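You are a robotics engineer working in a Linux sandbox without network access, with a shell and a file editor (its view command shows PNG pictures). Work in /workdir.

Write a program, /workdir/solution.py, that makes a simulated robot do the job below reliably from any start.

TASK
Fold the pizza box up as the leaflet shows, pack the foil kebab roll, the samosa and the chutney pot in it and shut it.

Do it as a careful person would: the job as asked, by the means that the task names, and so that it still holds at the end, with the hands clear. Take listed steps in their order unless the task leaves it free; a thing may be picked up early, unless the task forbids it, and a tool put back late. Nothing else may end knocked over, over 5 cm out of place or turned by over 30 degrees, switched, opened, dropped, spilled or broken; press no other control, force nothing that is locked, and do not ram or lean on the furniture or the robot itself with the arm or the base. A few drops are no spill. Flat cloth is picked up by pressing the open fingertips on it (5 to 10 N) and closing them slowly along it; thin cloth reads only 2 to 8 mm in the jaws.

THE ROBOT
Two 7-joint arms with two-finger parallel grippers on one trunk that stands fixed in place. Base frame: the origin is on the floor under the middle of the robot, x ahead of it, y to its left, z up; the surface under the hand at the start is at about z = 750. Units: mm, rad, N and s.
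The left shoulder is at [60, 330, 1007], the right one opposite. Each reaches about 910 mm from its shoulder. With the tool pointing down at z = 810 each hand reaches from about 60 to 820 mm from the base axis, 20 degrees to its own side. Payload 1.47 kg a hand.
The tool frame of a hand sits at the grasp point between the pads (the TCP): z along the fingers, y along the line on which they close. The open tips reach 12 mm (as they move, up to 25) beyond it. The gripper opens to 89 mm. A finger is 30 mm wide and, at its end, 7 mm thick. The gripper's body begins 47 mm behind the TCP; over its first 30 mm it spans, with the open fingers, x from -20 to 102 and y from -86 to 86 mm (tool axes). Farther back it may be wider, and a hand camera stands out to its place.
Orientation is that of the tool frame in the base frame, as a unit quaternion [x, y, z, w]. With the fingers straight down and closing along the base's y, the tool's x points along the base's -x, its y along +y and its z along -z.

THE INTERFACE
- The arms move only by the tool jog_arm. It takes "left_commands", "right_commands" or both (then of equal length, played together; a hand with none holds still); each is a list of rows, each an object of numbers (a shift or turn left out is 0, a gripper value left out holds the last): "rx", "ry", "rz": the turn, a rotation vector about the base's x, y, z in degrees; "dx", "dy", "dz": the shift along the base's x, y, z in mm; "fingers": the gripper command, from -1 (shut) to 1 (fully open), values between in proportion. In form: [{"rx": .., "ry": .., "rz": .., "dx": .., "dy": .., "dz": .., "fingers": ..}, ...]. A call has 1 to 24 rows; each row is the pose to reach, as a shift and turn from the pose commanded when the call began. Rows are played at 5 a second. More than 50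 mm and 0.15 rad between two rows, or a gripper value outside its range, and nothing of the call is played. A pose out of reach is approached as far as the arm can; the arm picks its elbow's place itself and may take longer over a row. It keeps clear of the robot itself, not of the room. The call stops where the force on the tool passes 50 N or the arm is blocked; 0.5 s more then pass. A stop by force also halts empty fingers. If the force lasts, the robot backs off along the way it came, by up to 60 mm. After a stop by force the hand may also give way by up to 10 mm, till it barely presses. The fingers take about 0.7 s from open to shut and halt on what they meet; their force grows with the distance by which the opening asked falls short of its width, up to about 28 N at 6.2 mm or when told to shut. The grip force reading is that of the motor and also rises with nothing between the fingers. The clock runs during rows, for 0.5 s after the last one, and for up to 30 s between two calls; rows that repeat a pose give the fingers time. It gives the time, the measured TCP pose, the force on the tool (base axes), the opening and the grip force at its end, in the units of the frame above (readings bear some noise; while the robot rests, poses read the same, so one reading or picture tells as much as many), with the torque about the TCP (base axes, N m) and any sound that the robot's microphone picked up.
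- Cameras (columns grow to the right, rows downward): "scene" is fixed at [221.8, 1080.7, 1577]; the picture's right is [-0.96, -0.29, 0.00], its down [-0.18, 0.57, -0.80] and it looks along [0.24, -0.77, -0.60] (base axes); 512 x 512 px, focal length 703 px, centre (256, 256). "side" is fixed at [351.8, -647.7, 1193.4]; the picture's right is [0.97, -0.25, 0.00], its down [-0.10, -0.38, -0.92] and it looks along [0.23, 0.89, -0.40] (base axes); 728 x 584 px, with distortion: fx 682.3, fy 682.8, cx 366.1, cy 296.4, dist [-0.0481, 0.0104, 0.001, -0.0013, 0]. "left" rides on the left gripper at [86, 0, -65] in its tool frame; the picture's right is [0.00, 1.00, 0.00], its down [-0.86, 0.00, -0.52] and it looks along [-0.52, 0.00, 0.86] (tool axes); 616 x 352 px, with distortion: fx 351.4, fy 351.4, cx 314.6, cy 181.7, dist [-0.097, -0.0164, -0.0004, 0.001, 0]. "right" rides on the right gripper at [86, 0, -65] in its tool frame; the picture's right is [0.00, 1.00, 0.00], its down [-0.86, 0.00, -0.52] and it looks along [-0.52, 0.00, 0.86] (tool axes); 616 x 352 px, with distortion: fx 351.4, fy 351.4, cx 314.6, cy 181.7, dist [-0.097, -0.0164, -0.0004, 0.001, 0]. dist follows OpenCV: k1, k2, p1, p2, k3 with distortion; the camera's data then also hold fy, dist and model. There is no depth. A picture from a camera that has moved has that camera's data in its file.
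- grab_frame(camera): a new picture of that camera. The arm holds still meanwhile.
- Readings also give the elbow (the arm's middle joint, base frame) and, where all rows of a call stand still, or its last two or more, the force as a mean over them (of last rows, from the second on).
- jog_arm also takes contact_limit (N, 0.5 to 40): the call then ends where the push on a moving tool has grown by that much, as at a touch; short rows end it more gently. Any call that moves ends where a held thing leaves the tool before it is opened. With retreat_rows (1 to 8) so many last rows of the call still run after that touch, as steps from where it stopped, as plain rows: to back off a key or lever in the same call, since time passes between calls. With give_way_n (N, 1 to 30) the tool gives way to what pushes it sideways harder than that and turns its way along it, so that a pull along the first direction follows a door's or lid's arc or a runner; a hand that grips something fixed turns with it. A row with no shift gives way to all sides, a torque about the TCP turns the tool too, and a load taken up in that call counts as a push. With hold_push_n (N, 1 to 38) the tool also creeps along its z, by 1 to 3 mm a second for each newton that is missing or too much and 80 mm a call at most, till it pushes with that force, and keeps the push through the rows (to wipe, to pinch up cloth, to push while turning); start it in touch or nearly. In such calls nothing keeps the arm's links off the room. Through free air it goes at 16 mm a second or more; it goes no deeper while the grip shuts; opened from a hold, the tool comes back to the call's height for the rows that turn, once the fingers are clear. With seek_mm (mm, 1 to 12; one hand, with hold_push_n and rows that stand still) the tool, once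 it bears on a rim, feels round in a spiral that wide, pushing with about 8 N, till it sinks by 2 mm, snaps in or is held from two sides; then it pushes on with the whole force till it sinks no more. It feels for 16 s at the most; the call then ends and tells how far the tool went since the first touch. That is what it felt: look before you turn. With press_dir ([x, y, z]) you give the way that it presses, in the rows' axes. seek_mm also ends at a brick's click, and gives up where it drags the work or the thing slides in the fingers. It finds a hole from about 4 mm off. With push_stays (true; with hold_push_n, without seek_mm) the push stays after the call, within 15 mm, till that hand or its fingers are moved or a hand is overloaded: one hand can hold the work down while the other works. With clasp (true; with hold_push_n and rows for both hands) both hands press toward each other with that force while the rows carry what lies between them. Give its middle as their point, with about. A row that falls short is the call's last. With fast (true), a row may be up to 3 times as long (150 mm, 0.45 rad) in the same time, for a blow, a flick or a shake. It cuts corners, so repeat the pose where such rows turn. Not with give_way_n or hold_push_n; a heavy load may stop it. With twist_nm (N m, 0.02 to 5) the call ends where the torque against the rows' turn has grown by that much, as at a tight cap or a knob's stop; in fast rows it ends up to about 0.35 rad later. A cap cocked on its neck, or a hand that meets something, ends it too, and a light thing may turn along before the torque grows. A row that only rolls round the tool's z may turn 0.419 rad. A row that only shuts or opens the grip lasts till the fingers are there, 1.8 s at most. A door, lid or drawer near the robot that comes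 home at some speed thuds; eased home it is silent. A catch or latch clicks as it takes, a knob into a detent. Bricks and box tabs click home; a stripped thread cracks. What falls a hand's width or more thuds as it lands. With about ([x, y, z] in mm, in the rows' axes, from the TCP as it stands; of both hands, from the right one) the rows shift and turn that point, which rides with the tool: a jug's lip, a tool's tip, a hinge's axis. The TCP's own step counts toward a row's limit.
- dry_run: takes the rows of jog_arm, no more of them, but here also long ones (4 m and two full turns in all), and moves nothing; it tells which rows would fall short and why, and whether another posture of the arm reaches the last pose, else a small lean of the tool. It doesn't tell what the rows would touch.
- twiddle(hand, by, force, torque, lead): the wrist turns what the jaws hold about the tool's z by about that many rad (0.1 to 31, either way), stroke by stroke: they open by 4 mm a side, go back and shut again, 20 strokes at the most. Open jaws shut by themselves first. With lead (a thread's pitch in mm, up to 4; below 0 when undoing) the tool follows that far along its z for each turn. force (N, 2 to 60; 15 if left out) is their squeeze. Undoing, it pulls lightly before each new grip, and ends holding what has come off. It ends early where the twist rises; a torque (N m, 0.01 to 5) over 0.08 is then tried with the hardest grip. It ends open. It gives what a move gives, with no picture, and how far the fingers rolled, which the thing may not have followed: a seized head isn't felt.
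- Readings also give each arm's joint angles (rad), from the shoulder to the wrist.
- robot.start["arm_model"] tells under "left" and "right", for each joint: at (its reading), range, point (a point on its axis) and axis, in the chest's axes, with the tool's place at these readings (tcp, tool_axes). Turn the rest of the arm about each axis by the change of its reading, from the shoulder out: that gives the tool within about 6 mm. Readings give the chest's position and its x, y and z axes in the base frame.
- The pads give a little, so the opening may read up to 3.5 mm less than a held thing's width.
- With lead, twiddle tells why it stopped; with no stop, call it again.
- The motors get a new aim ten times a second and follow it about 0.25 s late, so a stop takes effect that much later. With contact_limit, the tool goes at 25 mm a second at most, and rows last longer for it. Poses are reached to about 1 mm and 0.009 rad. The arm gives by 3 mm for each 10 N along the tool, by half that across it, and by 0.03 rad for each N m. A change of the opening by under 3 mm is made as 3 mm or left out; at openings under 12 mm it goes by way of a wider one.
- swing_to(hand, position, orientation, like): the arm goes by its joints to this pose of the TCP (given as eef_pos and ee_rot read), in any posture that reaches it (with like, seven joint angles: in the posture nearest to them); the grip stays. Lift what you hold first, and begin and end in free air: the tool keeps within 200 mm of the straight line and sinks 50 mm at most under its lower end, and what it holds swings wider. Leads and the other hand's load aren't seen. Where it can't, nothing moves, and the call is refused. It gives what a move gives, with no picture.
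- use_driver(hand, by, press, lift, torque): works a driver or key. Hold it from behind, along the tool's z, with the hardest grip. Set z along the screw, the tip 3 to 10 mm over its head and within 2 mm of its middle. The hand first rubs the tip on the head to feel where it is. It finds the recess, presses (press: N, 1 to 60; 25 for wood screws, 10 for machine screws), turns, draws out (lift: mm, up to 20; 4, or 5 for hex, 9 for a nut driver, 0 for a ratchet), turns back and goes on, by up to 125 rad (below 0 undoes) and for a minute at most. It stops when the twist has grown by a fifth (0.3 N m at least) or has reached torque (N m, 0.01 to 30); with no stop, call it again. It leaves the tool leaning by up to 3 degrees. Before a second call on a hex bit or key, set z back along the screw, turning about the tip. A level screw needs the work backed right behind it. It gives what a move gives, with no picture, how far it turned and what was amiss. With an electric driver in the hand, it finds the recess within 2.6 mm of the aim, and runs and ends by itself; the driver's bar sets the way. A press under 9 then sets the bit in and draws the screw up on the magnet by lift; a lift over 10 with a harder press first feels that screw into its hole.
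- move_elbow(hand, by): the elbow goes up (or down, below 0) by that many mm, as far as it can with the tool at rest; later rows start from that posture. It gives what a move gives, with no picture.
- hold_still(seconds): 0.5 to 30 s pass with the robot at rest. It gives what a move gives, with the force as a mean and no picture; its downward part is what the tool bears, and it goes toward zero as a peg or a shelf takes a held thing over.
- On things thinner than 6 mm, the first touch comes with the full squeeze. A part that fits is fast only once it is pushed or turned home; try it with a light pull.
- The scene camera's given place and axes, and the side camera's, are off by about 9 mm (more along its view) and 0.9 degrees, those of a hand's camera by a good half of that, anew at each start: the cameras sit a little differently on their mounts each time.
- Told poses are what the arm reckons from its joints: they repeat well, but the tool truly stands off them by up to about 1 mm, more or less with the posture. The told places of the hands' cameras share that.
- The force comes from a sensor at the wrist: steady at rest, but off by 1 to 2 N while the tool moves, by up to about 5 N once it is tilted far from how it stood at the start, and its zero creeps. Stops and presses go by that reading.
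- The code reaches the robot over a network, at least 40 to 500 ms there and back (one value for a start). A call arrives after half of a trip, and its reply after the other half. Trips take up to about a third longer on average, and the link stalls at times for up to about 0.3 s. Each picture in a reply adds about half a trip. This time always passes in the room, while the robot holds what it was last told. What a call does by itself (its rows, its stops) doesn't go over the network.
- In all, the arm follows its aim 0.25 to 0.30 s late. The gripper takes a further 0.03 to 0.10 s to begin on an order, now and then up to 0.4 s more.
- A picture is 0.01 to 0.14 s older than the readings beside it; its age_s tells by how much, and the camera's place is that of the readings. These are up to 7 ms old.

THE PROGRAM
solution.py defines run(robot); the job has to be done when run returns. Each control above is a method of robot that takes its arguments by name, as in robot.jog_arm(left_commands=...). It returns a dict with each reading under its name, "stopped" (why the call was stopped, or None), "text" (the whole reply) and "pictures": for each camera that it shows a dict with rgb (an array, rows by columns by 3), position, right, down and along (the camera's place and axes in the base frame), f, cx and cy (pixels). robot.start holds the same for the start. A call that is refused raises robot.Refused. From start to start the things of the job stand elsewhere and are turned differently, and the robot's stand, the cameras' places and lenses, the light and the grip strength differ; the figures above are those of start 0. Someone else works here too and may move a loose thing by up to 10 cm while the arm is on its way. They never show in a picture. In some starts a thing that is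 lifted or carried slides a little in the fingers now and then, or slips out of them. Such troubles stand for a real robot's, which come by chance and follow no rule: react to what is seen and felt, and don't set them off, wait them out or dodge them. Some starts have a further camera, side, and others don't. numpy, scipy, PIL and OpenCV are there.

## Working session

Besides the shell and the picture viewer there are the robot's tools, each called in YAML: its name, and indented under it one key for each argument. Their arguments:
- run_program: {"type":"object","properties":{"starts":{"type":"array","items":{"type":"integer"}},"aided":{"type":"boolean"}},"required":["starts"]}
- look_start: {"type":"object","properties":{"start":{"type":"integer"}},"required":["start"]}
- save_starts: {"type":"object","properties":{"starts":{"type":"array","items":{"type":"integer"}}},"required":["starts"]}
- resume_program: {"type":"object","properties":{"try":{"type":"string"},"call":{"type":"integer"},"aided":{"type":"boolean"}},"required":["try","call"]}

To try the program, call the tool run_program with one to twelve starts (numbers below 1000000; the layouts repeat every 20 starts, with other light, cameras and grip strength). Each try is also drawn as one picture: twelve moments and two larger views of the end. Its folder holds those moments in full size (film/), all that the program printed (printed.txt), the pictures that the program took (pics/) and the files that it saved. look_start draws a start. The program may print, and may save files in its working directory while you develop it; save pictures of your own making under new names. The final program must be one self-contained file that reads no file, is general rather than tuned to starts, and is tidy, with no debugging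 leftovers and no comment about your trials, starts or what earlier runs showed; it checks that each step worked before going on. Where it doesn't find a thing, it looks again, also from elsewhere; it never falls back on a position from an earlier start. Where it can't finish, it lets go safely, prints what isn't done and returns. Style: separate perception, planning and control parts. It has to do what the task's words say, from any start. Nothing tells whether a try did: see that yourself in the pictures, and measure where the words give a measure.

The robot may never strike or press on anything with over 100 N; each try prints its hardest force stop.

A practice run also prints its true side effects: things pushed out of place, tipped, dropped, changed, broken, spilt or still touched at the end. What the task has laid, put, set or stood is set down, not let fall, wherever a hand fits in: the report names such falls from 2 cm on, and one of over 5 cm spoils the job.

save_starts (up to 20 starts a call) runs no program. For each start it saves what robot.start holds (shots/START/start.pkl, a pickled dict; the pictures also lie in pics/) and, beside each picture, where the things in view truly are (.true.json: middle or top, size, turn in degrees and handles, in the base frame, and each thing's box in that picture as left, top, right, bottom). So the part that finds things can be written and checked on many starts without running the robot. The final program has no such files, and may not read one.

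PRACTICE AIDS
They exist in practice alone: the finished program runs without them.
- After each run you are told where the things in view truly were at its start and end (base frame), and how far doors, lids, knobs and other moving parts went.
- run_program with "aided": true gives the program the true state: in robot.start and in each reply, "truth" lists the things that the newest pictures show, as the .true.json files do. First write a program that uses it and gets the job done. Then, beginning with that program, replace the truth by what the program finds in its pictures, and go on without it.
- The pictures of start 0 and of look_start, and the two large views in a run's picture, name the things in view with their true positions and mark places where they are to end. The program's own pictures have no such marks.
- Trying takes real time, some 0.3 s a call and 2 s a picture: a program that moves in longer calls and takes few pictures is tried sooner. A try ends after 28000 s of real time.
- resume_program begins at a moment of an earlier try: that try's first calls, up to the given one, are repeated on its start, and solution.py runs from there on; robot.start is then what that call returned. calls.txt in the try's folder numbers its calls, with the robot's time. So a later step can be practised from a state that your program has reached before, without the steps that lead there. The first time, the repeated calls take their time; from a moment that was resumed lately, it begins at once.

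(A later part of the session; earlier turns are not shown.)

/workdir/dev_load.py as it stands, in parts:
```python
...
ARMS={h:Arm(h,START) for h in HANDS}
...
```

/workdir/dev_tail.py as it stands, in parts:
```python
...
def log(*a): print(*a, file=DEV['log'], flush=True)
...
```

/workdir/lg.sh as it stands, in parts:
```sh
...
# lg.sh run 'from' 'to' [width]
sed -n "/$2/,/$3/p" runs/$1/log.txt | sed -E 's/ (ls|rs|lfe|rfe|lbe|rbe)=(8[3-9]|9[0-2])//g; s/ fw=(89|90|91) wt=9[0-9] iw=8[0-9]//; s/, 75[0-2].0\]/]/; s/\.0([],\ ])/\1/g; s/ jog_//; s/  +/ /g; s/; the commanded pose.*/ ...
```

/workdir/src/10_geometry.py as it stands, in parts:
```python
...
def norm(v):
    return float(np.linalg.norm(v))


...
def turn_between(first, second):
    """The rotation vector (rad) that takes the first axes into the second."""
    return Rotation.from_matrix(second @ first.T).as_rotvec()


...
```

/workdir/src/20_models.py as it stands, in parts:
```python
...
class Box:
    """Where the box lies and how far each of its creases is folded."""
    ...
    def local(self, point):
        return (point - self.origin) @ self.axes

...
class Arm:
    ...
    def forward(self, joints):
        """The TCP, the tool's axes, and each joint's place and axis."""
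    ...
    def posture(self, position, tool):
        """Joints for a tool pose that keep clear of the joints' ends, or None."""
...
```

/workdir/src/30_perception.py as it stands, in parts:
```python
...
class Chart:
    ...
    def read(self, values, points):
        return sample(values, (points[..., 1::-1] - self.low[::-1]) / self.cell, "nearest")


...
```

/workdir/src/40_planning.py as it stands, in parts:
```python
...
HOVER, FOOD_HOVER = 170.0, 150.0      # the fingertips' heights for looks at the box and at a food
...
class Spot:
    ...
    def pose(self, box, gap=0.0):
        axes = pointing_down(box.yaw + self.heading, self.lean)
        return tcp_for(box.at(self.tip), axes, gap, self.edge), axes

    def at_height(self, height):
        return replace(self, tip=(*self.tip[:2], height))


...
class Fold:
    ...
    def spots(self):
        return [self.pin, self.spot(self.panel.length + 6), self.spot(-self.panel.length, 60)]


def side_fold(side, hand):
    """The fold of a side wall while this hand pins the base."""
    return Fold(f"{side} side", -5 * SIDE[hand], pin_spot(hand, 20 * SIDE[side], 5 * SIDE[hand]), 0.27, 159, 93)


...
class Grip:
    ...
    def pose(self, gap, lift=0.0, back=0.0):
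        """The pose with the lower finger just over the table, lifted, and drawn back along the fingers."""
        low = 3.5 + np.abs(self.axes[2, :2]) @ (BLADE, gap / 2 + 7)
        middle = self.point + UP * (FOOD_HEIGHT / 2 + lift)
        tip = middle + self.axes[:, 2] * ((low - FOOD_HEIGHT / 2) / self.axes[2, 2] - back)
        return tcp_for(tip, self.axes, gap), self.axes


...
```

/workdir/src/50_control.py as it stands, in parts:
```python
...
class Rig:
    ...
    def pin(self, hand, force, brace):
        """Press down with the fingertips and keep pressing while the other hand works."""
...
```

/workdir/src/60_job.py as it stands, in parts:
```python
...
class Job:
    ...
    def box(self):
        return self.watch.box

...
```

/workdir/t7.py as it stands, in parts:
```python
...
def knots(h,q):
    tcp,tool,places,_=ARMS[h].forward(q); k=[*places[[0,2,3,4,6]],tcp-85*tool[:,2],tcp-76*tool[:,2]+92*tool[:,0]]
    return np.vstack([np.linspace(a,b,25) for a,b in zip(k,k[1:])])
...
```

```bash
cd /workdir && sed -n '/STEP stand/,/SETBACK/p' runs/064_start37/log.txt | sed -E 's/ (ls|rs|lbe|rbe)=[0-9]+//g; s/, 75[0-2].0\]/]/; s/\.0([],\ ])/\1/g; s/ jog_//; s/  +/ /g; s/\(l F[^)]*\)//' | cut -c1-170 | tail -n +22 | head -62
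```

```text
 # 183 353.5 l [511.4 73.4 944.5] F[ 0.1 -0.1 0.2] g0.0/22.8 [[419, 68] 5 lfe=85 rfe=84]
FIT 29 q=0.99 err 0.2 -1.2 -0.6/90.1 lfe=86/85.3/85.8/90.2 rfe=86/84.1/86.3
 # 185 356.9 swin l [ 330.4 330. 1079.5] F[ 0.5 -0.2 0.5] g0.0/22.7 [[419, 68] 5 lfe=85 rfe=84]
 # 186 358.6 swin r [ 436.6 -161.3 943.7] F[ 0.2 0.1 -0.2] g0.0/19.9 [[419, 68] 5 lfe=85 rfe=84]
 # 187 360.8 swin l [418.4 79.2 947.9] F[ 0.1 -0.1 0.6] g0.0/22.9 [[419, 68] 5 lfe=85 rfe=84]
FIT 30 q=1.00 err 0.5 -0.9 -0.4/90.1 lfe=86/85.3/85.8/90.2 rfe=86/84.1/86.3
 # 189 362.5 l [417.6 81.3 873. ] F[ 0.2 -0.1 -0.1] g0.0/23 [[419, 68] 5 lfe=85 rfe=84]
 # 190 366.8 l [418.8 81.1 783.1] F[ 0.4 -0.2 0.3] g0.0/22.8 [[419, 68] 5 lfe=85 rfe=84]
 # 191 369.5 l [417.1 80.8 779.9] F[-1. 7.4 34.5] g0.0/22.3 [[419, 67] 5 lfe=85 rfe=84]
FIT 31 q=1.00 err 0.5 0.1 -0.4/90.1 lfe=86/85.3/85.8/90.2 rfe=86/84.0/86.3
 # 193 372 r [ 438.7 -160.6 870.4] F[-0.1 0.1 0.4] g0.0/19.6  [[419, 67] 5 lfe=85 rfe=84]
 # 194 376.3 r [ 438.2 -160.7 780.9] F[0.3 0.4 0.6] g0.0/19.7  [[419, 67] 5 lfe=85 rfe=84]
 # 195 377.8 r [ 439. -160.5 774.5] F[0.6 0.7 2.5] g0.0/19.6  [[419, 67] 5 lfe=85 rfe=84]
 # 196 378.7 r [ 439. -160.5 774.5] F[0. 0.2 5.1] g0.0/19.9  [[419, 67] 5 lfe=85 rfe=84]
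 # 197 380.6 r [ 437.6 -154.2 774.4] F[-0.2 -4.5 4.3] g0.0/21.6  [[419, 67] 5 lfe=85 rfe=84]
 # 198 381.9 r [ 437.5 -154.1 774.5] F[ 0.8 -12.7 3.4] g0.0/21.6  [[419, 67] 5 lfe=85 rfe=84]
 # 199 382.8 r [ 437.5 -154. 774.5] F[ 2. -16. 1.5] g0.0/21.6  [[419, 67] 5 lfe=85 rfe=84]
 # 200 383.9 r [ 437.3 -153.7 778.5] F[ 1.9 -20.5 0.5] g0.0/22.5  [[419, 67] 5 lfe=85 rfe=84 fw=2 wt=1]
 # 201 384.8 r [ 437.3 -153.5 778.7] F[ 3. -21.6 0.4] g0.0/22.2  [[419, 67] 5 lfe=85 rfe=84 fw=2 wt=1 iw=1]
 # 202 385.9 r [ 437.3 -152. 785.1] F[ 1.9 -22.9 2.5] g0.0/22.2  [[419, 68] 5 lfe=85 rfe=84 wt=6 iw=6]
 # 203 387.2 r [ 437. -149.1 795.9] F[ 0.7 -20.6 5.5] g0.0/21.8  [[419, 68] 5 lfe=85 rfe=84 wt=11 iw=12]
 # 204 388.5 r [ 436.6 -144.7 804.6] F[ -0.5 -20.9 9.3] g0.0/21.8  [[419, 68] 5 lfe=85 rfe=84 wt=14 iw=20]
 # 205 389.6 r [ 436.3 -139.3 810.2] F[ 0.7 -15.3 10.5] g0.0/19.3  [[419, 68] 5 lfe=85 rfe=84 wt=13 iw=32]
 # 206 390.7 r [ 434.2 -128.6 810.3] F[ 1.1 -5.2 3.2] g0.0/21.9  [[419, 68] 5 lfe=85 rfe=84 wt=13 iw=48]
 # 207 392.4 r [ 435.2 -138.4 791.5] F[ 0.1 -4.4 2.8] g0.0/22.5  [[419, 68] 5 lfe=85 rfe=84 wt=8 iw=39]
 # 208 395 r [ 437.1 -150.1 776.5] F[0.1 0.2 0. ] g0.0/19.5  [[419, 68] 5 lfe=85 rfe=84 fw=1 wt=1 iw=22]
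 # 209 396.2 r [ 437. -144.9 790.5] F[-0.4 -2.8 0.4] g0.0/22.3  [[419, 68] 5 lfe=85 rfe=84 fw=4 wt=4 iw=28]
 # 210 397.7 r [ 436.6 -138.5 804.7] F[ 0.2 -0.2 -0.8] g0.0/21.9  [[419, 68] 5 lfe=85 rfe=84 fw=9 wt=6 iw=31]
 # 211 399 r [ 435.5 -129.6 817.6] F[-0.2 -1.1 -0.5] g0.0/21.9  [[419, 68] 5 lfe=85 rfe=84 fw=13 wt=8 iw=36]
 # 212 400.3 r [ 434.7 -117.4 831.5] F[ 0. -2.4 0. ] g0.0/22.2  [[419, 68] 5 lfe=85 rfe=84 fw=20 wt=10 iw=40]
 # 213 401.9 r [ 433.6 -101.5 845.2] F[-0.1 -1.5 -0.4] g0.0/22  [[419, 68] 5 lfe=85 rfe=85 fw=31 wt=10 iw=41]
 # 214 403.4 r [432.1 -81.6 856.5] F[-0.7 -2.4 1.3] g0.0/22.1  [[419, 68] 5 lfe=86 rfe=86 fw=44 wt=11 iw=42]
 # 215 405.1 r [430.3 -57.8 863.5] F[ 0.1 -2.2 2.6] g0.0/22.2  [[419, 68] 5 lfe=87 rfe=87 fw=60 wt=11 iw=43]
 # 216 408.4 r [425.7 -1.8 842.6] F[-0.2 -2.1 3.3] g0.0/22  [[419, 68] 5 lfe=90 rfe=90 fw=90 wt=18 iw=63]
 # 217 411.7 r [428.6 8. 844.3] F[ 4.4 -4.2 4.1] g0.0/19.5  [[419, 67] 5 lfe=90 rfe=90 fw=90 wt=14 iw=64]
 # 218 413.1 r [426.9 -2.4 843.8] F[ 2. -2.4 2.9] g23.6/0  [[419, 67] 5 lfe=90 rfe=90 fw=90 wt=15 iw=65]
 # 219 414.6 r [426.8 -12.5 840.3] F[ 0.9 -1.2 2.7] g49.8/0.1  [[419, 67] 5 lfe=90 rfe=90 fw=90 wt=15 iw=67]
 # 220 416 r [427.6 -11.1 833.9] F[-0.7 -6.6 9.4] g52.8/0.7  [[419, 67] 5 lfe=90 rfe=90 fw=90 wt=15 iw=73]
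 # 221 417.2 r [428.8 -11.1 826.2] F[-2.1 -9.1 13.5] g49.0/0.8  [[419, 67] 5 lfe=90 rfe=90 fw=90 wt=15 iw=85]
 # 222 418.5 r [425.3 -9.6 806.7] F[-0.2 0.6 2.6] g43.3/0.4  [[419, 67] 5 lfe=90 rfe=90 fw=90 wt=14 iw=111]
 # 223 419.6 r [427. -13. 799.4] F[-0.6 1. 3. ] g36.5/0.6  [[419, 67] 5 lfe=90 rfe=90 fw=90 wt=13 iw=125]
 # 224 421.4 r [427.1 -15.6 794.7] F[1.4 1.7 0.8] g29.3/0.7  [[419, 67] 5 lfe=90 rfe=90 fw=90 wt=14 iw=134] stopped in row 2 (right hand): the held thing left the tool; t
 # 225 422.5 r [427. -15.9 793.5] F[0.5 2.6 3. ] g28.9/1.2  [[419, 67] 5 lfe=90 rfe=90 fw=90 wt=14 iw=135]
 # 226 423.6 r [427.3 -18.6 791.8] F[-1.8 1.7 8.2] g22.8/9.9  [[419, 67] 5 lfe=90 rfe=90 fw=90 wt=25 iw=133]
 # 227 425.1 r [427.3 -21.6 788.9] F[-0.1 4.8 3.4] g17.5/13.1  [[419, 67] 5 lfe=90 rfe=90 fw=90 wt=38 iw=129]
 # 228 426.9 r [427.7 -25.4 786.8] F[ 1.9 -0.1 2.5] g9.5/20.6  [[419, 67] 5 lfe=90 rfe=90 fw=91 wt=55 iw=123]
 # 229 428 r [427.7 -25.5 786.5] F[ 0.6 -1.8 3.3] g9.1/25.3  [[419, 67] 5 lfe=90 rfe=90 fw=90 wt=58 iw=122]
 # 230 428.9 r [427.8 -25.5 786.5] F[2.1 0.8 0.4] g9.1/25.4  [[419, 67] 5 lfe=90 rfe=90 fw=90 wt=58 iw=121]
 # 231 429.8 r [427.8 -25.5 786.5] F[-1. -1.7 2.9] g9.1/25.4  [[419, 67] 5 lfe=90 rfe=90 fw=90 wt=58 iw=121]
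 # 232 430.7 r [427.8 -26. 786.7] F[1.1 3.5 0.9] g10.3/28.1  [[419, 67] 5 lfe=90 rfe=90 fw=90 wt=58 iw=121]
 # 233 431.6 r [427.8 -26. 786.7] F[-0.8 1. 0.2] g10.3/27.3  [[419, 67] 5 lfe=90 rfe=90 fw=90 wt=58 iw=121]
 # 234 433 r [427.8 -26.3 787. ] F[1.5 3. 3.3] g12.9/27.3  [[419, 67] 5 lfe=90 rfe=90 fw=90 wt=53 iw=122]
 # 235 433.9 r [427.8 -26.4 787. ] F[-1.3 2.8 0.1] g12.9/28.4  [[419, 67] 5 lfe=90 rfe=90 fw=90 wt=53 iw=122]
 # 236 435.4 r [427.8 -27.1 787.4] F[-1.9 3.5 4.4] g16.0/26.9  [[419, 67] 5 lfe=90 rfe=90 fw=90 wt=46 iw=125]
 # 237 436.2 r [427.8 -27.1 787.4] F[ 1.1 5.7 -0.1] g15.6/27.5  [[419, 67] 5 lfe=90 rfe=90 fw=90 wt=46 iw=125]
 # 238 437.2 r [427.8 -26.9 787.1] F[-0.9 -0.4 2.1] g13.7/22  [[419, 67] 5 lfe=90 rfe=90 fw=90 wt=51 iw=123]
 # 239 438.2 r [427.8 -26.9 787.1] F[-2.1 -1.3 3.3] g13.7/21.3  [[419, 67] 5 lfe=90 rfe=90 fw=90 wt=52 iw=122]
 # 240 439.6 r [427.8 -26.5 786.5] F[-0.5 -2.2 2.6] g10.3/28  [[420, 67] 5 lfe=90 rfe=90 fw=90 wt=57 iw=121]
 # 241 440.6 r [427.8 -26.5 786.5] F[ 0.8 -1.6 -0.1] g10.3/27.8  [[420, 67] 5 lfe=90 rfe=90 fw=90 wt=58 iw=121]
 # 242 441.5 r [427.8 -26. 786.3] F[ 0.4 -5.6 2.8] g9.1/28.1  [[420, 67] 5 lfe=90 rfe=90 fw=90 wt=59 iw=120]
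 # 243 442.5 r [427.8 -26. 786.2] F[ 0.4 -3.9 3.1] g9.1/27.9  [[420, 67] 5 lfe=90 rfe=90 fw=90 wt=59 iw=120]
 # 244 445.1 hold  [[420, 67] 5 lfe=90 rfe=90 fw=90 wt=60 iw=120]
```

```bash
cd /workdir && cat > t20.py <<'E'
import re,glob,sys
for d in sorted(glob.glob('runs/06[34]_start*')):
    L=open(d+'/log.txt').read()
    if 'STEP stand' not in L: continue
    L=re.split('SETBACK|DONE',L[L.index('STEP stand'):])[0]
    out=[]
    for l in L.split('\n'):
        m=re.search(r'jog_ r \[.*?\] F\[(.*?)\] g([\d.]+).*\(l F',l)
        if m:
            g=lambda k:(re.search(r' %s=(-?\d+)'%k,l) or [0,'0'])[1]
            out.append((int(g('fw')),int(g('wt')),int(g('iw')),[float(x) for x in m[1].split()],float(m[2])))
    k=next((i for i,o in enumerate(out) if o[1]+o[2]>8),None)
    if k is None: print(d[5:],'-'); continue
    j=next((i for i,o in enumerate(out) if o[0]>85),len(out))
    print(d[5:].replace('_start',':'),' '.join(f"{o[1]}/{o[2]}({-o[3][1]:.0f})" for o in out[k:k+5]),'rest',*(f"{o[1]}/{o[2]}" for o in out[k+6:k+7]),'| up',' '.join(f"{o[1]}/{o[2]}" for o in out[j-1:j+12:2]))
E
python3 t20.py;  sed -n '/STEP stand/,/SETBACK/p' runs/064_start25/log.txt | sed -E 's/ (ls|rs|lbe|rbe|lfe|rfe)=[0-9]+//g; s/, 75[0-2].0\]/]/; s/\.0([],\ ])/\1/g; s/ jog_//; s/  +/ /g; s/\(l F[^)]*\)//' | cut -c1-120 | tail -12
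```

```text
063:10 6/6(23) 11/11(23) 14/23(19) 14/27(19) 9/44(15) rest 0/19 | up 11/37 33/44 36/44 45/48 82/56 96/55 94/67
063:12 5/5(21) 11/12(22) 14/21(21) 13/31(19) 10/41(15) rest 1/18 | up 11/36 35/40 38/40 52/42 95/43 97/55 89/74
063:3 6/6(22) 11/12(22) 14/20(21) 13/31(18) 10/38(17) rest 1/16 | up 10/30 39/37 44/36 56/38 97/37 98/55 97/63
063:4 5/5(21) 11/12(22) 14/19(21) 11/37(15) 10/41(17) rest 1/17 | up 10/33 37/38 41/38 54/41 95/40 98/53 96/64
063:6 6/6(22) 11/12(22) 14/21(22) 13/31(18) 10/38(17) rest 1/16 | up 9/29 39/36 43/36 57/38 97/39 98/52 96/64
063:7 5/6(22) 11/12(23) 14/20(22) 13/30(20) 10/41(16) rest 1/17 | up 11/35 36/38 40/39 53/41 96/40 97/53 90/72
063:8 5/5(22) 12/12(22) 14/20(21) 13/32(18) 11/39(16) rest 1/17 | up 10/32 38/38 44/39 53/39 96/38 97/54 96/63
064:21 6/6(22) 11/11(21) 14/20(21) 13/29(19) 10/41(16) rest 1/18 | up 10/32 37/39 41/38 55/41 95/40 97/61 96/65
064:22 6/6(22) 10/11(23) 14/22(20) 14/26(19) 10/42(15) rest 1/18 | up 9/32 34/42 40/44 50/46 88/47 97/52 96/64
064:25 6/6(21) 11/12(23) 14/21(21) 13/45(5) 12/58(4) rest | up 12/58
064:29 5/5(22) 11/12(22) 14/21(22) 13/31(18) 11/37(18) rest 1/16 | up 9/27 41/34 47/35 57/35 96/37 98/50 96/64
064:33 5/5(23) 12/12(21) 14/20(21) 12/34(17) 10/39(17) rest 1/17 | up 10/31 37/37 43/39 52/40 96/39 97/53 93/68
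064:34 6/6(22) 10/11(21) 14/20(20) 14/29(18) 11/38(16) rest 1/16 | up 10/30 39/36 44/37 56/37 97/38 97/61 96/64
064:35 5/6(21) 12/12(22) 14/21(20) 12/31(18) 10/40(15) rest 1/17 | up 10/34 37/39 44/40 51/40 94/39 97/61 96/64
064:37 6/6(23) 11/12(21) 14/20(21) 13/32(15) 13/48(5) rest 1/22 | up 11/43 14/64 15/67 15/85 13/125 14/135 38/129
064:39 6/6(22) 11/12(22) 14/21(21) 13/31(18) 10/39(16) rest 1/16 | up 8/28 39/36 44/37 55/38 96/38 97/62 95/65
 # 197 409.8 r [ 511.3 -121.3 774.2] F[ 0.1 -0.8 3.9] g0.0/22.8  [[504, 109] 2]
 # 198 411.8 r [ 510.7 -113.4 774.4] F[-1.3 -2.6 3.3] g0.0/21.8  [[504, 109] 2]
 # 199 413.2 r [ 510.6 -113.1 774.5] F[ -0.8 -10.4 3.9] g0.0/22.5  [[504, 109] 2]
 # 200 414.5 r [ 510.7 -113. 774.5] F[ -0.4 -15.6 3.1] g0.0/22.1  [[504, 109] 2]
 # 201 415.7 r [ 510.5 -112.6 778.4] F[ 1.4 -18.1 0.5] g0.0/22  [[504, 109] 2 fw=1 wt=1 iw=1]
 # 202 416.9 r [ 510.7 -112.3 776.8] F[ -1.2 -23.2 1.2] g0.0/22  [[504, 109] 2 wt=1 iw=1]
 # 203 418.3 r [ 510.6 -111.1 785.3] F[ -0.2 -20.6 2.2] g0.0/21.7  [[504, 109] 2 wt=6 iw=6]
 # 204 419.7 r [ 510.7 -107.9 796. ] F[ -2.1 -22.9 6. ] g0.0/22.1  [[504, 109] 2 wt=11 iw=12]
 # 205 421.1 r [ 510.4 -103.7 805. ] F[ -2.1 -21.3 9.9] g0.0/21.8  [[504, 109] 2 wt=14 iw=21]
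 # 206 422.4 r [507.1 -89.4 808. ] F[ 0.4 -4.6 2.9] g0.0/21.8  [[504, 109] 2 wt=13 iw=45]
 # 207 424 r [506.6 -78.7 808.6] F[ 0.2 -3.7 2.3] g0.0/21.5  [[504, 109] 2 fw=2 wt=12 iw=58]
SETBACK the finger slipped off the flap's end line [1968, 1735, 1376] ['logged', 'roll_front', 'prise']
```

```bash
cd /workdir && grep -A60 SETBACK runs/064_start25/log.txt | grep -E "^FIT" | sed -E 's/ (ls|rs|lbe|rbe|lfe|rfe)=[-0-9/.]+//g' | head -8;  grep -A60 SETBACK runs/064_start37/log.txt | grep -E "^FIT" | sed -E 's/ (ls|rs|lbe|rbe|lfe|rfe)=[-0-9/.]+//g' | head -5; grep -B3 -A1 "SETBACK" runs/064_start36/log.txt | cut -c1-230 | sed -E 's/\.0([],\ ])/\1/g' | head -12; grep -B4 "SETBACK" runs/064_start21/log.txt | sed -E 's/\.0([],\ ])/\1/g;s/ (ls|rs|lbe|rbe|lfe|rfe|fw|wt|iw)=[-0-9/.]+//g' | cut -c1-260;  grep -B3 "SETBACK" runs/064_start39/log.txt | sed -E 's/\.0([],\ ])/\1/g;s/ (ls|rs|lbe|rbe|lfe|rfe|fw|wt|iw)=[-0-9/.]+//g' | cut -c1-160 | head -4
```

```text
FIT 37 q=0.89 err 0.5 -2.0 -0.2 fw=6/0.6 wt=4/1.2 iw=4/27.8
FIT 37 q=0.96 err 0.5 -1.4 -0.2 fw=4/0.6 wt=11/1.2 iw=11/27.8
FIT 38 q=0.95 err 1.0 -2.7 -0.0 fw=4/0.6 wt=11/1.2 iw=11/27.8
FIT 39 q=0.96 err 0.9 -2.3 0.4 fw=4/0.6 wt=11/1.2 iw=11/27.8
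FIT 40 q=0.98 err -0.0 -2.5 0.2 fw=4/0.6 wt=11/1.2 iw=11/27.8
FIT 41 q=1.00 err 0.8 -2.3 0.3 fw=4/0.6 wt=11/1.2 iw=11/27.8
FIT 42 q=0.98 err -0.1 -1.9 -0.1 fw=4/0.6 wt=11/1.2 iw=11/27.8
FIT 43 q=0.94 err 0.2 -1.6 0.1 fw=4/0.6 wt=11/1.2 iw=11/27.8
FIT 37 q=0.70 err -0.4 -0.2 0.2 fw=-0/52.1 wt=-0/33.2 iw=-0/80.5
FIT 37 q=0.95 err -0.3 -0.4 0.2 fw=52/52.1 wt=52/33.2 iw=55/80.5
FIT 38 q=0.99 err 0.7 -0.2 0.3 fw=52/52.1 wt=52/33.2 iw=55/80.5
FIT 39 q=0.95 err 0.1 -0.2 0.2 fw=52/51.9 wt=52/33.2 iw=55/80.4
FIT 40 q=0.93 err -0.1 -0.7 -0.0 fw=52/51.9 wt=52/33.2 iw=55/80.4
  # 38 70 jog_ l [331.1 -95.5 775.7] F[-3.7 -0.2  0.9] g0.0/18.9 (r F[ 6.7  3.1 39. ]) [[477, -36, 751] 24 ls=14]
  # 39 72.6 jog_ l [352.5 -85.8 808.9] F[-5.3 -1.3  0.6] g0.0/19.1 (r F[ 6.8  3.2 38.8]) [[477, -36, 751] 24 ls=59]
  # 40 74.5 jog_ l [385.5 -71.1 819.7] F[-4.2 -0.9 -1.2] g0.0/19.7 (r F[ 6.8  3.2 38.8]) [[477, -36, 751] 24 ls=102] left hand out of reach, approached as far as the arm can: row 6 (row 6: the arm would meet the other arm;
SETBACK the left hand fell short of its aim line [1968, 1659, 1684, 1396, 1327, 1133, 1130, 1098] ['logged', 'fold_first_side', 'fold_flap', 'push_over', 'go', 'move', 'move_both', 'play']
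  # 41 75.3 jog_ l [386.9 -71.1 826.2] F[-3.  -1.6 -0.4] g0.0/19.5 (r F[ 6.6  3.  39. ]) [[477, -36, 751] 24 ls=102] left hand out of reach, approached as far as the arm can: row 1 (row 1: the arm would meet the other arm;
--
  # 70 130.3 jog_ l [351.1 -86.6 779.7] F[0.2 0.3 0.1] g0.0/16.2 (r F[ 6.2  3.6 38.6]) [[503, -25, 751] 24 ls=54]
  # 71 131.9 jog_ l [360.3 -82.8 775.1] F[0.1 0.1 0.3] g0.0/16 (r F[ 6.2  3.8 38.6]) [[503, -25, 751] 24 ls=54]
  # 72 134.6 jog_ l [383.3 -72.9 807.9] F[-1.   0.  -0.6] g0.0/19 (r F[ 6.2  3.6 38.6]) [[503, -25, 751] 24 ls=66]
SETBACK the flap did not come up with the finger line [1968, 1659, 1684, 1386] ['logged', 'fold_first_side', 'fold_flap', 'push_over']
  # 73 136.8 jog_ l [384.4 -72.4 938.8] F[-0.4  0.2  0.2] g0.0/16.7 (r F[ 6.1  3.6 38.6]) [[503, -25, 751] 24 ls=54]
--
  # 509 813.9 swin l [ 330.4  330.2 1080. ] F[-1.4 -0.9  0.7] g0.0/23.1 [[375, -19, 751] 12 bw=27 l=-1 lf=99 llw=46 rlw=50]
  # 510 815.9 swin l [465.2 265.5 943. ] F[-0.5 -0.9  1.2] g0.0/22.6 [[375, -19, 751] 12 bw=27 l=-1 lf=99 llw=46 rlw=50]
  # 511 821 swin r [237.3 -88.  936.3] F[ 0.1 -0.7  0.9] g0.0/22.4 [[375, -19, 751] 12 bw=27 l=-1 lf=99 llw=46 rlw=50]
  # 512 824 jog_ l [465.6 268.  942.4] F[-0.5  0.4  0.9] g0.0/23 r [189.8 147.7 946.6] F[ 0.7 -0.8  0.8] g0.0/22.8 [[375, -19, 751] 12 bw=27 l=-1 lf=99 llw=46 rlw=50] stopped in row 8 (left hand): the arm was blocked (arm near the other arm); the commanded pos
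SETBACK stopped in row 8 (left hand): the arm was blocked (arm near the other arm); the commanded pose is now the measured one line [1968, 1846, 1880, 1130, 1107] ['logged', 'shut_lid', 'swing_lid_over', 'move_both', 'play']
  # 355 613.1 swin l [ 330.3  330.6 1079.6] F[-0.5  0.3 -0.2] g0.0/21.8 [[448, -51, 752] 0 lf=99 rlw=46]
  # 356 615.5 swin r [ 331.  -270.1 1080.4] F[0.2 0.6 0.1] g0.0/20.5 [[448, -51, 752] 0 lf=99 rlw=46]
  # 357 REFUSED swing_to was refused: it found no way there; nothing moved
SETBACK swing_to was refused: it found no way there; nothing moved line [1968, 1674, 1649, 1188, 1167, 1077, 1920, 1074] ['logged', 'fold_flap', 'pin_down', 'br
```

```bash
cd /workdir && cat > t21.py <<'E'
from dev_load import *
import re
def track(arm,q,pose):
    p0,R0=arm.forward(q)[:2]; sp=turn_between(R0,pose[1]); q=q.copy()
    for k in np.linspace(0,1,25)[1:]:
        for _ in range(2):
            tcp,now,places,axes=arm.forward(q)
            e=np.r_[p0+(pose[0]-p0)*k-tcp,turn_between(now,Rotation.from_rotvec(sp*k).as_matrix()@R0)]
            J=np.vstack([np.cross(axes,tcp-places).T,axes.T]); q+=np.linalg.pinv(J)@e
    return q
def links(a,q):
    tcp,tool,places,_=a.forward(q); knots=[*places[[3,4,6]],tcp-85*tool[:,2]]
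    return [np.linspace(a,b,30) for a,b in zip(knots,knots[1:])]
if __name__=='__main__':
  for d in sorted(glob.glob('runs/06[34]_start*')):
    L=open(d+'/log.txt').read().split('STEP')
    for part in L[2:4]:
        part=part.split('SETBACK')[0] if 'would m' in part.split('SETBACK')[0] else part
        best=None; pin=None
        for l in part.split('\n'):
            m=re.search(r'jog_ (\w) \[([^]]*)\] F\[([^]]*)\] g\S+ (\(\w F)?.*\[\[(.*?)\] ([-\d.]+)',l)
            if not m: continue
            p=np.array(m[2].split(),float)
            if not m[4] and float(m[3].split()[2])>20: pin=(m[1],p)
            if m[4] and (re.search('[lr]s=15[6-9]',l) or 'would m' in l): best=(m[1],p,float(m[6]),'would m' in l,np.array(m[5].split(','),float)); break
        if not best: continue
        wh,ph=({'l':'left','r':'right'}[x[0]] for x in (best,pin)); box=Box(*best[4][:2],best[2]); side='left' if box.local(best[1])[0]<0 else 'right'
        f=side_fold(side,ph); T=[]
        for s,p in ((f.pin,pin[1]),(f.spots()[1],best[1])):
            a=ARMS[s.hand]; q=a.posture(*s.at_height(HOVER).pose(box)); T.append(links(a,track(a,q,(p,s.pose(box)[1]))))
        D=np.array([[np.linalg.norm(a[:,None]-b,axis=2).min() for b in T[1]] for a in T[0]]).round().astype(int)
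        if best[3] or D[:2].min()<125: print(d[5:],side,'pin',ph,D.ravel(),'BLOCKED' if best[3] else '')
E
python3 t21.py
```

```text
063_start11 left pin left [177 108 108 180 106 106 255 147 132] BLOCKED
063_start12 left pin left [197 161 162 195 114 111 218 114  98] 
063_start3 left pin left [173 119 119 173  97  97 219 110  94] 
063_start7 left pin left [204 170 171 198 109 106 211 109  92] 
063_start8 left pin left [198 136 136 196 106 106 222 113  97] 
064_start25 left pin left [203 150 150 201 109 107 221 111  94] 
064_start29 left pin right [184 124 124 184  99  99 213 111  94] 
064_start31 left pin left [183 114 114 186 112 112 253 152 137] BLOCKED
064_start36 left pin right [184 114 114 188 110 110 243 146 130] BLOCKED
064_start37 left pin left [193 136 136 193 107 107 224 114  97] 
```

```bash
cd /workdir && cat src/10_geometry.py src/20_models.py
```

```text
"""Fold a pizza box from its flat blank, pack three foods in it and shut it.

Parts, in order: geometry, models (box, gripper, arms), perception, planning, control, the job.
Lengths are in mm, forces in N and angles in degrees, but for the arms' joints (rad).
"""
import itertools
from contextlib import suppress
from dataclasses import dataclass, field, replace
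from functools import partial

import cv2
import numpy as np
from scipy import ndimage
from scipy.spatial import cKDTree
from scipy.spatial.transform import Rotation

# ======================================================================================
# Geometry
# ======================================================================================

TABLE = 750.0
X, Y, UP = np.eye(3)
HANDS = ("left", "right")
SIDE = {"left": 1, "right": -1}
OTHER = {"left": "right", "right": "left"}


class Setback(Exception):
    """A step did not go as it should."""


class Slip(Setback):
    """What a hand carries has shifted in its fingers, or left them."""


def vec(*values):
    return np.array(values, float)


def norm(v):
    return float(np.linalg.norm(v))


def unit(v):
    return np.asarray(v, float) / norm(v)


def sin(degrees):
    return np.sin(np.radians(degrees))


def cos(degrees):
    return np.cos(np.radians(degrees))


def bearing(x, y):
    return float(np.degrees(np.arctan2(y, x)))


def wrap(degrees, period=360):
    return (degrees + period / 2) % period - period / 2


def turn(axis, degrees):
    return Rotation.from_rotvec(unit(axis) * degrees, degrees=True).as_matrix()


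def turn_between(first, second):
    """The rotation vector (rad) that takes the first axes into the second."""
    return Rotation.from_matrix(second @ first.T).as_rotvec()


def along_outline(corners, spacing):
    """Evenly spread points on a closed, anticlockwise outline, and its outward normals there."""
    points, normals = [], []
    for a, b in zip(corners, np.roll(corners, -1, 0)):
        count = max(1, round(norm(b - a) / spacing))
        points += [a + (b - a) * (i + 0.5) / count for i in range(count)]
        normals += [np.cross(unit(b - a), UP)] * count
    return np.array(points), np.array(normals)


def inside(corners, points):
    """Which of the points lie within a polygon (even-odd rule, first two coordinates)."""
    x, y = points[..., 0, None], points[..., 1, None]
    a, b = corners, np.roll(corners, -1, 0)
    spans = (a[:, 1] > y) != (b[:, 1] > y)
    left_of = ((b[:, 0] - a[:, 0]) * (y - a[:, 1]) > (b[:, 1] - a[:, 1]) * (x - a[:, 0]))
    return (spans & (left_of == (b[:, 1] > a[:, 1]))).sum(-1) % 2 == 1


# ======================================================================================
# Models
# ======================================================================================
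# The box's own frame has its origin on the table under the middle of the base, x toward
# the right side and y toward the lid.

CARD = 3.0
SIDE_HINGE, END_HINGE, WALL = 91.5, 96.5, 53.0
EAR_HINGE, LID_HINGE, WING_HINGE, FLAP_HINGE = 93.3, 149.2, 87.0, 332.3


class Panel:
    """One panel of the blank: its flat outline and the crease on which it hangs."""

    def __init__(self, parent, crease, outward, outline):
        self.parent = parent
        self.crease = vec(*crease, CARD / 2)
        self.outward = vec(*outward, 0)
        corners = np.array([(x, y, CARD / 2) for x, y in outline])
        anticlockwise = np.cross(corners, np.roll(corners, -1, 0))[:, 2].sum() > 0
        self.corners = corners if anticlockwise else corners[::-1]
        self.length = float(((corners - self.crease) @ self.outward).max())
        self.rim, self.rim_normals = along_outline(self.corners, 5)
        self.outline = np.vstack([np.linspace(a, b, 12, endpoint=False)
                                  for a, b in zip(self.corners, np.roll(self.corners, -1, 0))])
        low, high = corners.min(0) + 3, corners.max(0) - 2
        grid = np.array([(x, y, CARD / 2) for x in np.arange(low[0], high[0], 9)
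                         for y in np.arange(low[1], high[1], 9)])
        self.face = grid[inside(corners, grid)]


def make_panels():
    def both(half):
        return half + [(-x, y) for x, y in reversed(half)]

    panels = {
        "base": Panel(None, (0, 0), (0, 1), both([(SIDE_HINGE, -END_HINGE), (SIDE_HINGE, END_HINGE)])),
        "front wall": Panel("base", (0, -END_HINGE), (0, -1), both([(93, -END_HINGE), (93, -150)])),
        "wall top": Panel("front wall", (0, -150), (0, -1), both([(88.5, -150), (88.5, -156.5)])),
        "inner wall": Panel("wall top", (0, -156.5), (0, -1), both(
            [(88.5, -156.5), (86, -207.5), (68, -207.5), (67, -209.5), (34, -209.5), (33, -207.5)])),
        "back wall": Panel("base", (0, END_HINGE), (0, 1), both([(93, END_HINGE), (93, LID_HINGE)])),
        "lid": Panel("back wall", (0, LID_HINGE), (0, 1), both([(88, LID_HINGE), (88, FLAP_HINGE)])),
        "flap": Panel("lid", (0, FLAP_HINGE), (0, 1), both([(82, FLAP_HINGE), (70, 378)])),
    }
    side = [(SIDE_HINGE, -EAR_HINGE), (144.5, -EAR_HINGE), (144.5, EAR_HINGE), (SIDE_HINGE, EAR_HINGE)]
    ear = [(95, EAR_HINGE), (143, EAR_HINGE), (143, 132), (133, 152), (95, 152)]
    wing = [(WING_HINGE, 155), (98, 159.5), (107.5, 167), (115.2, 175.5), (122.5, 186.5), (132.4, 207),
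            (132.4, 309.5), (WING_HINGE, 327)]
    for name, sx in (("left", -1), ("right", 1)):
        panels[f"{name} side"] = Panel("base", (sx * SIDE_HINGE, 0), (sx, 0), [(sx * x, y) for x, y in side])
        panels[f"{name} wing"] = Panel("lid", (sx * WING_HINGE, 260), (sx, 0), [(sx * x, y) for x, y in wing])
        for end, sy in (("front", -1), ("back", 1)):
            panels[f"{name} {end} ear"] = Panel(
                f"{name} side", (sx * 119, sy * EAR_HINGE), (0, sy), [(sx * x, sy * y) for x, y in ear])
    return panels


PANELS = make_panels()


@dataclass
class Box:
    """Where the box lies and how far each of its creases is folded."""
    x: float = 0.0
    y: float = 0.0
    yaw: float = 0.0
    folds: dict = field(default_factory=dict)

    @property
    def origin(self):
        return vec(self.x, self.y, TABLE)

    @property
    def axes(self):
        return turn(UP, self.yaw)

    def at(self, point):
        """A point of the box's frame in the base frame."""
        return self.origin + np.asarray(point, float) @ self.axes.T

    def local(self, point):
        return (point - self.origin) @ self.axes

    def fold(self, name):
        return self.folds.get(name, 0.0)

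    def folded(self, folds):
        return replace(self, folds={**self.folds, **folds})

    def frames(self):
        """For each panel, the rotation and shift that take its flat points into the base frame."""
        frames = {None: (self.axes, self.origin)}
        for name, panel in PANELS.items():
            axes, shift = frames[panel.parent]
            hinge = turn(np.cross(panel.outward, UP), self.fold(name))
            frames[name] = axes @ hinge, shift + axes @ (panel.crease - hinge @ panel.crease)
        del frames[None]
        return frames

    def points(self, part, names=PANELS):
        """The "corners", "rim" or "face" points of the named panels, in the base frame."""
        frames = self.frames()
        return {name: getattr(PANELS[name], part) @ frames[name][0].T + frames[name][1] for name in names}

    def cloud(self, names=PANELS):
        return np.vstack([*self.points("rim", names).values(), *self.points("face", names).values()])

    def apart(self, other):
        """How far the base's corners lie from those of the box at another place."""
        corners = PANELS["base"].corners
        return float(np.linalg.norm(self.at(corners) - other.at(corners), axis=1).max())


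BLADE = 15.0        # half the width of a finger
OPEN = 88.8
CAMERA_PLACE = vec(86, 0, -65)
CAMERA_AXES = np.column_stack([Y, unit([-0.856, 0, -0.517]), unit([-0.517, 0, 0.856])])
BALL = np.array([unit(v) for v in itertools.product((-1, 0, 1), repeat=3) if any(v)])


def tip_reach(gap):
    """How far the fingertips reach beyond the TCP at this opening."""
    return float(np.interp(gap, [0, 21.9, 44.7, 66.9, OPEN], [24.1, 25.1, 23.8, 19.3, 12.1]))


def block(xs, ys, zs):
    return np.array(list(itertools.product(xs, ys, zs)), float)


def finger_blocks(gap, grow=0.0):
    """The corners, in the tool's frame, of blocks that enclose the fingers and their links."""
    tip, face = tip_reach(gap) + grow, gap / 2 - grow
    parts = [(BLADE, 7, 0, 40), (10, 14, 10, 45), (BLADE + 3, 27, 38, 75), (BLADE + 3, 42, 66, 100)]
    return [block((-wide - grow, wide + grow), (side * face, side * (face + thick + 2 * grow)), (tip - near, tip - far))
            for wide, thick, near, far in parts for side in (-1, 1)]


def hand_points(gap):
    """Points on the fingers, the gripper's body and the camera, in the tool's frame."""
    fingers = [block(*(np.linspace(low, high, 3) for low, high in zip(corners.min(0), corners.max(0))))
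               for corners in finger_blocks(gap)]
    body = block(np.linspace(-35, 35, 4), np.linspace(-50, 50, 6), (-47, -80))
    camera = block((55, 75, 92, 110), (-21, 0, 21), (-62, -90))
    return np.vstack([*fingers, body, camera])


def pointing_down(heading, lean=0.0):
    """Tool axes with the camera toward the heading, and the hand leaning that way by lean."""
    return turn(UP, heading) @ turn(Y, lean) @ np.diag([1.0, -1, -1])


def tcp_for(point, axes, gap=0.0, edge=0.0):
    """The TCP that puts the fingertips at the point; edge picks a place across the blade."""
    return point - axes @ vec(edge, 0, tip_reach(gap))


class Arm:
    """Kinematics of one arm, from the model that the robot gives."""

    SWIVELS = (0.6, 0.9, 0.3, 1.2, 0.0, -0.4)    # third joint: the elbow stands outward by choice
    WEIGHTS = vec(1, 1, 1, 200, 200, 200)

    def __init__(self, hand, start):
        model, chest = start["arm_model"][hand], vec(*start["chest position"])
        self.side = SIDE[hand]
        self.home = vec(*model["at"])
        self.limits = np.array(model["range"])
        self.pivots = np.array(model["point"]) + chest
        self.axes = np.array([unit(axis) for axis in model["axis"]])
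        self.tcp = model["tcp"] + chest
        self.tool = Rotation.from_matrix(np.transpose(model["tool_axes"])).as_matrix()
        self.shoulder = self.pivots[0]

    def forward(self, joints):
        """The TCP, the tool's axes, and each joint's place and axis."""
        turns = Rotation.from_rotvec(self.axes * (joints - self.home)[:, None]).as_matrix()
        rotation, shift, places, axes = np.eye(3), np.zeros(3), [], []
        for step, pivot, axis in zip(turns, self.pivots, self.axes):
            places.append(rotation @ pivot + shift)
            axes.append(rotation @ axis)
            shift, rotation = shift + rotation @ (pivot - step @ pivot), rotation @ step
        return rotation @ self.tcp + shift, rotation @ self.tool, np.array(places), np.array(axes)

    def solve(self, position, tool, swivel):
        """Joints for a tool pose with the third joint at swivel, or None."""
        away = position - self.shoulder
        azimuth = np.arctan2(away[1], away[0])
        joints = vec(-self.side * azimuth - swivel, 0.3, swivel, 1.6, 0, 1.3, 0)
        spin = turn_between(self.forward(joints)[1], tool)
        joints[6] = spin @ self.forward(joints)[3][6]
        for _ in range(40):
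            tcp, now, places, axes = self.forward(joints)
            error = self.WEIGHTS * np.r_[position - tcp, turn_between(now, tool)]
            if norm(error) < 0.5:
                joints[6] = wrap(joints[6], 2 * np.pi)
                return joints
            jacobian = self.WEIGHTS[:, None] * np.vstack([np.cross(axes, tcp - places).T, axes.T])
            jacobian[:, 2] = 0
            change = jacobian.T @ np.linalg.solve(jacobian @ jacobian.T + 100 * np.eye(6), error)
            joints += change * min(1, 0.3 / np.abs(change).max())
        return None

    def room(self, joints):
        """How far the joints are from the nearest end of their ranges."""
        return np.minimum(joints - self.limits[:, 0], self.limits[:, 1] - joints).min()

    def posture(self, position, tool):
        """Joints for a tool pose that keep clear of the joints' ends, or None."""
        best, most = None, 0.03
        for swivel in self.SWIVELS:
            joints = self.solve(position, tool, swivel)
            if joints is None:
                break
            room = self.room(joints)
            if room > 0.35:
                return joints
            if room > most:
                best, most = joints, room
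        return best

    def spheres(self, joints):
        """Rows of centre and radius of spheres that enclose the arm and its hand."""
        tcp, tool, places, _ = self.forward(joints)
        knots = [*places[[0, 2, 3, 4, 6]], tcp - 85 * tool[:, 2]]
        arm = np.vstack([np.linspace(a, b, 2 + int(norm(b - a) / 30)) for a, b in zip(knots, knots[1:])])
        hand = np.array([(0, 0, 12, 22), (0, 0, -10, 30), (0, 0, -35, 42), (0, 0, -55, 55),
                         (55, 0, -85, 30), (92, 0, -76, 34), (-45, 0, -100, 35)])
        return np.vstack([np.c_[arm, np.full(len(arm), 64)], np.c_[tcp + hand[:, :3] @ tool.T, hand[:, 3]]])
```

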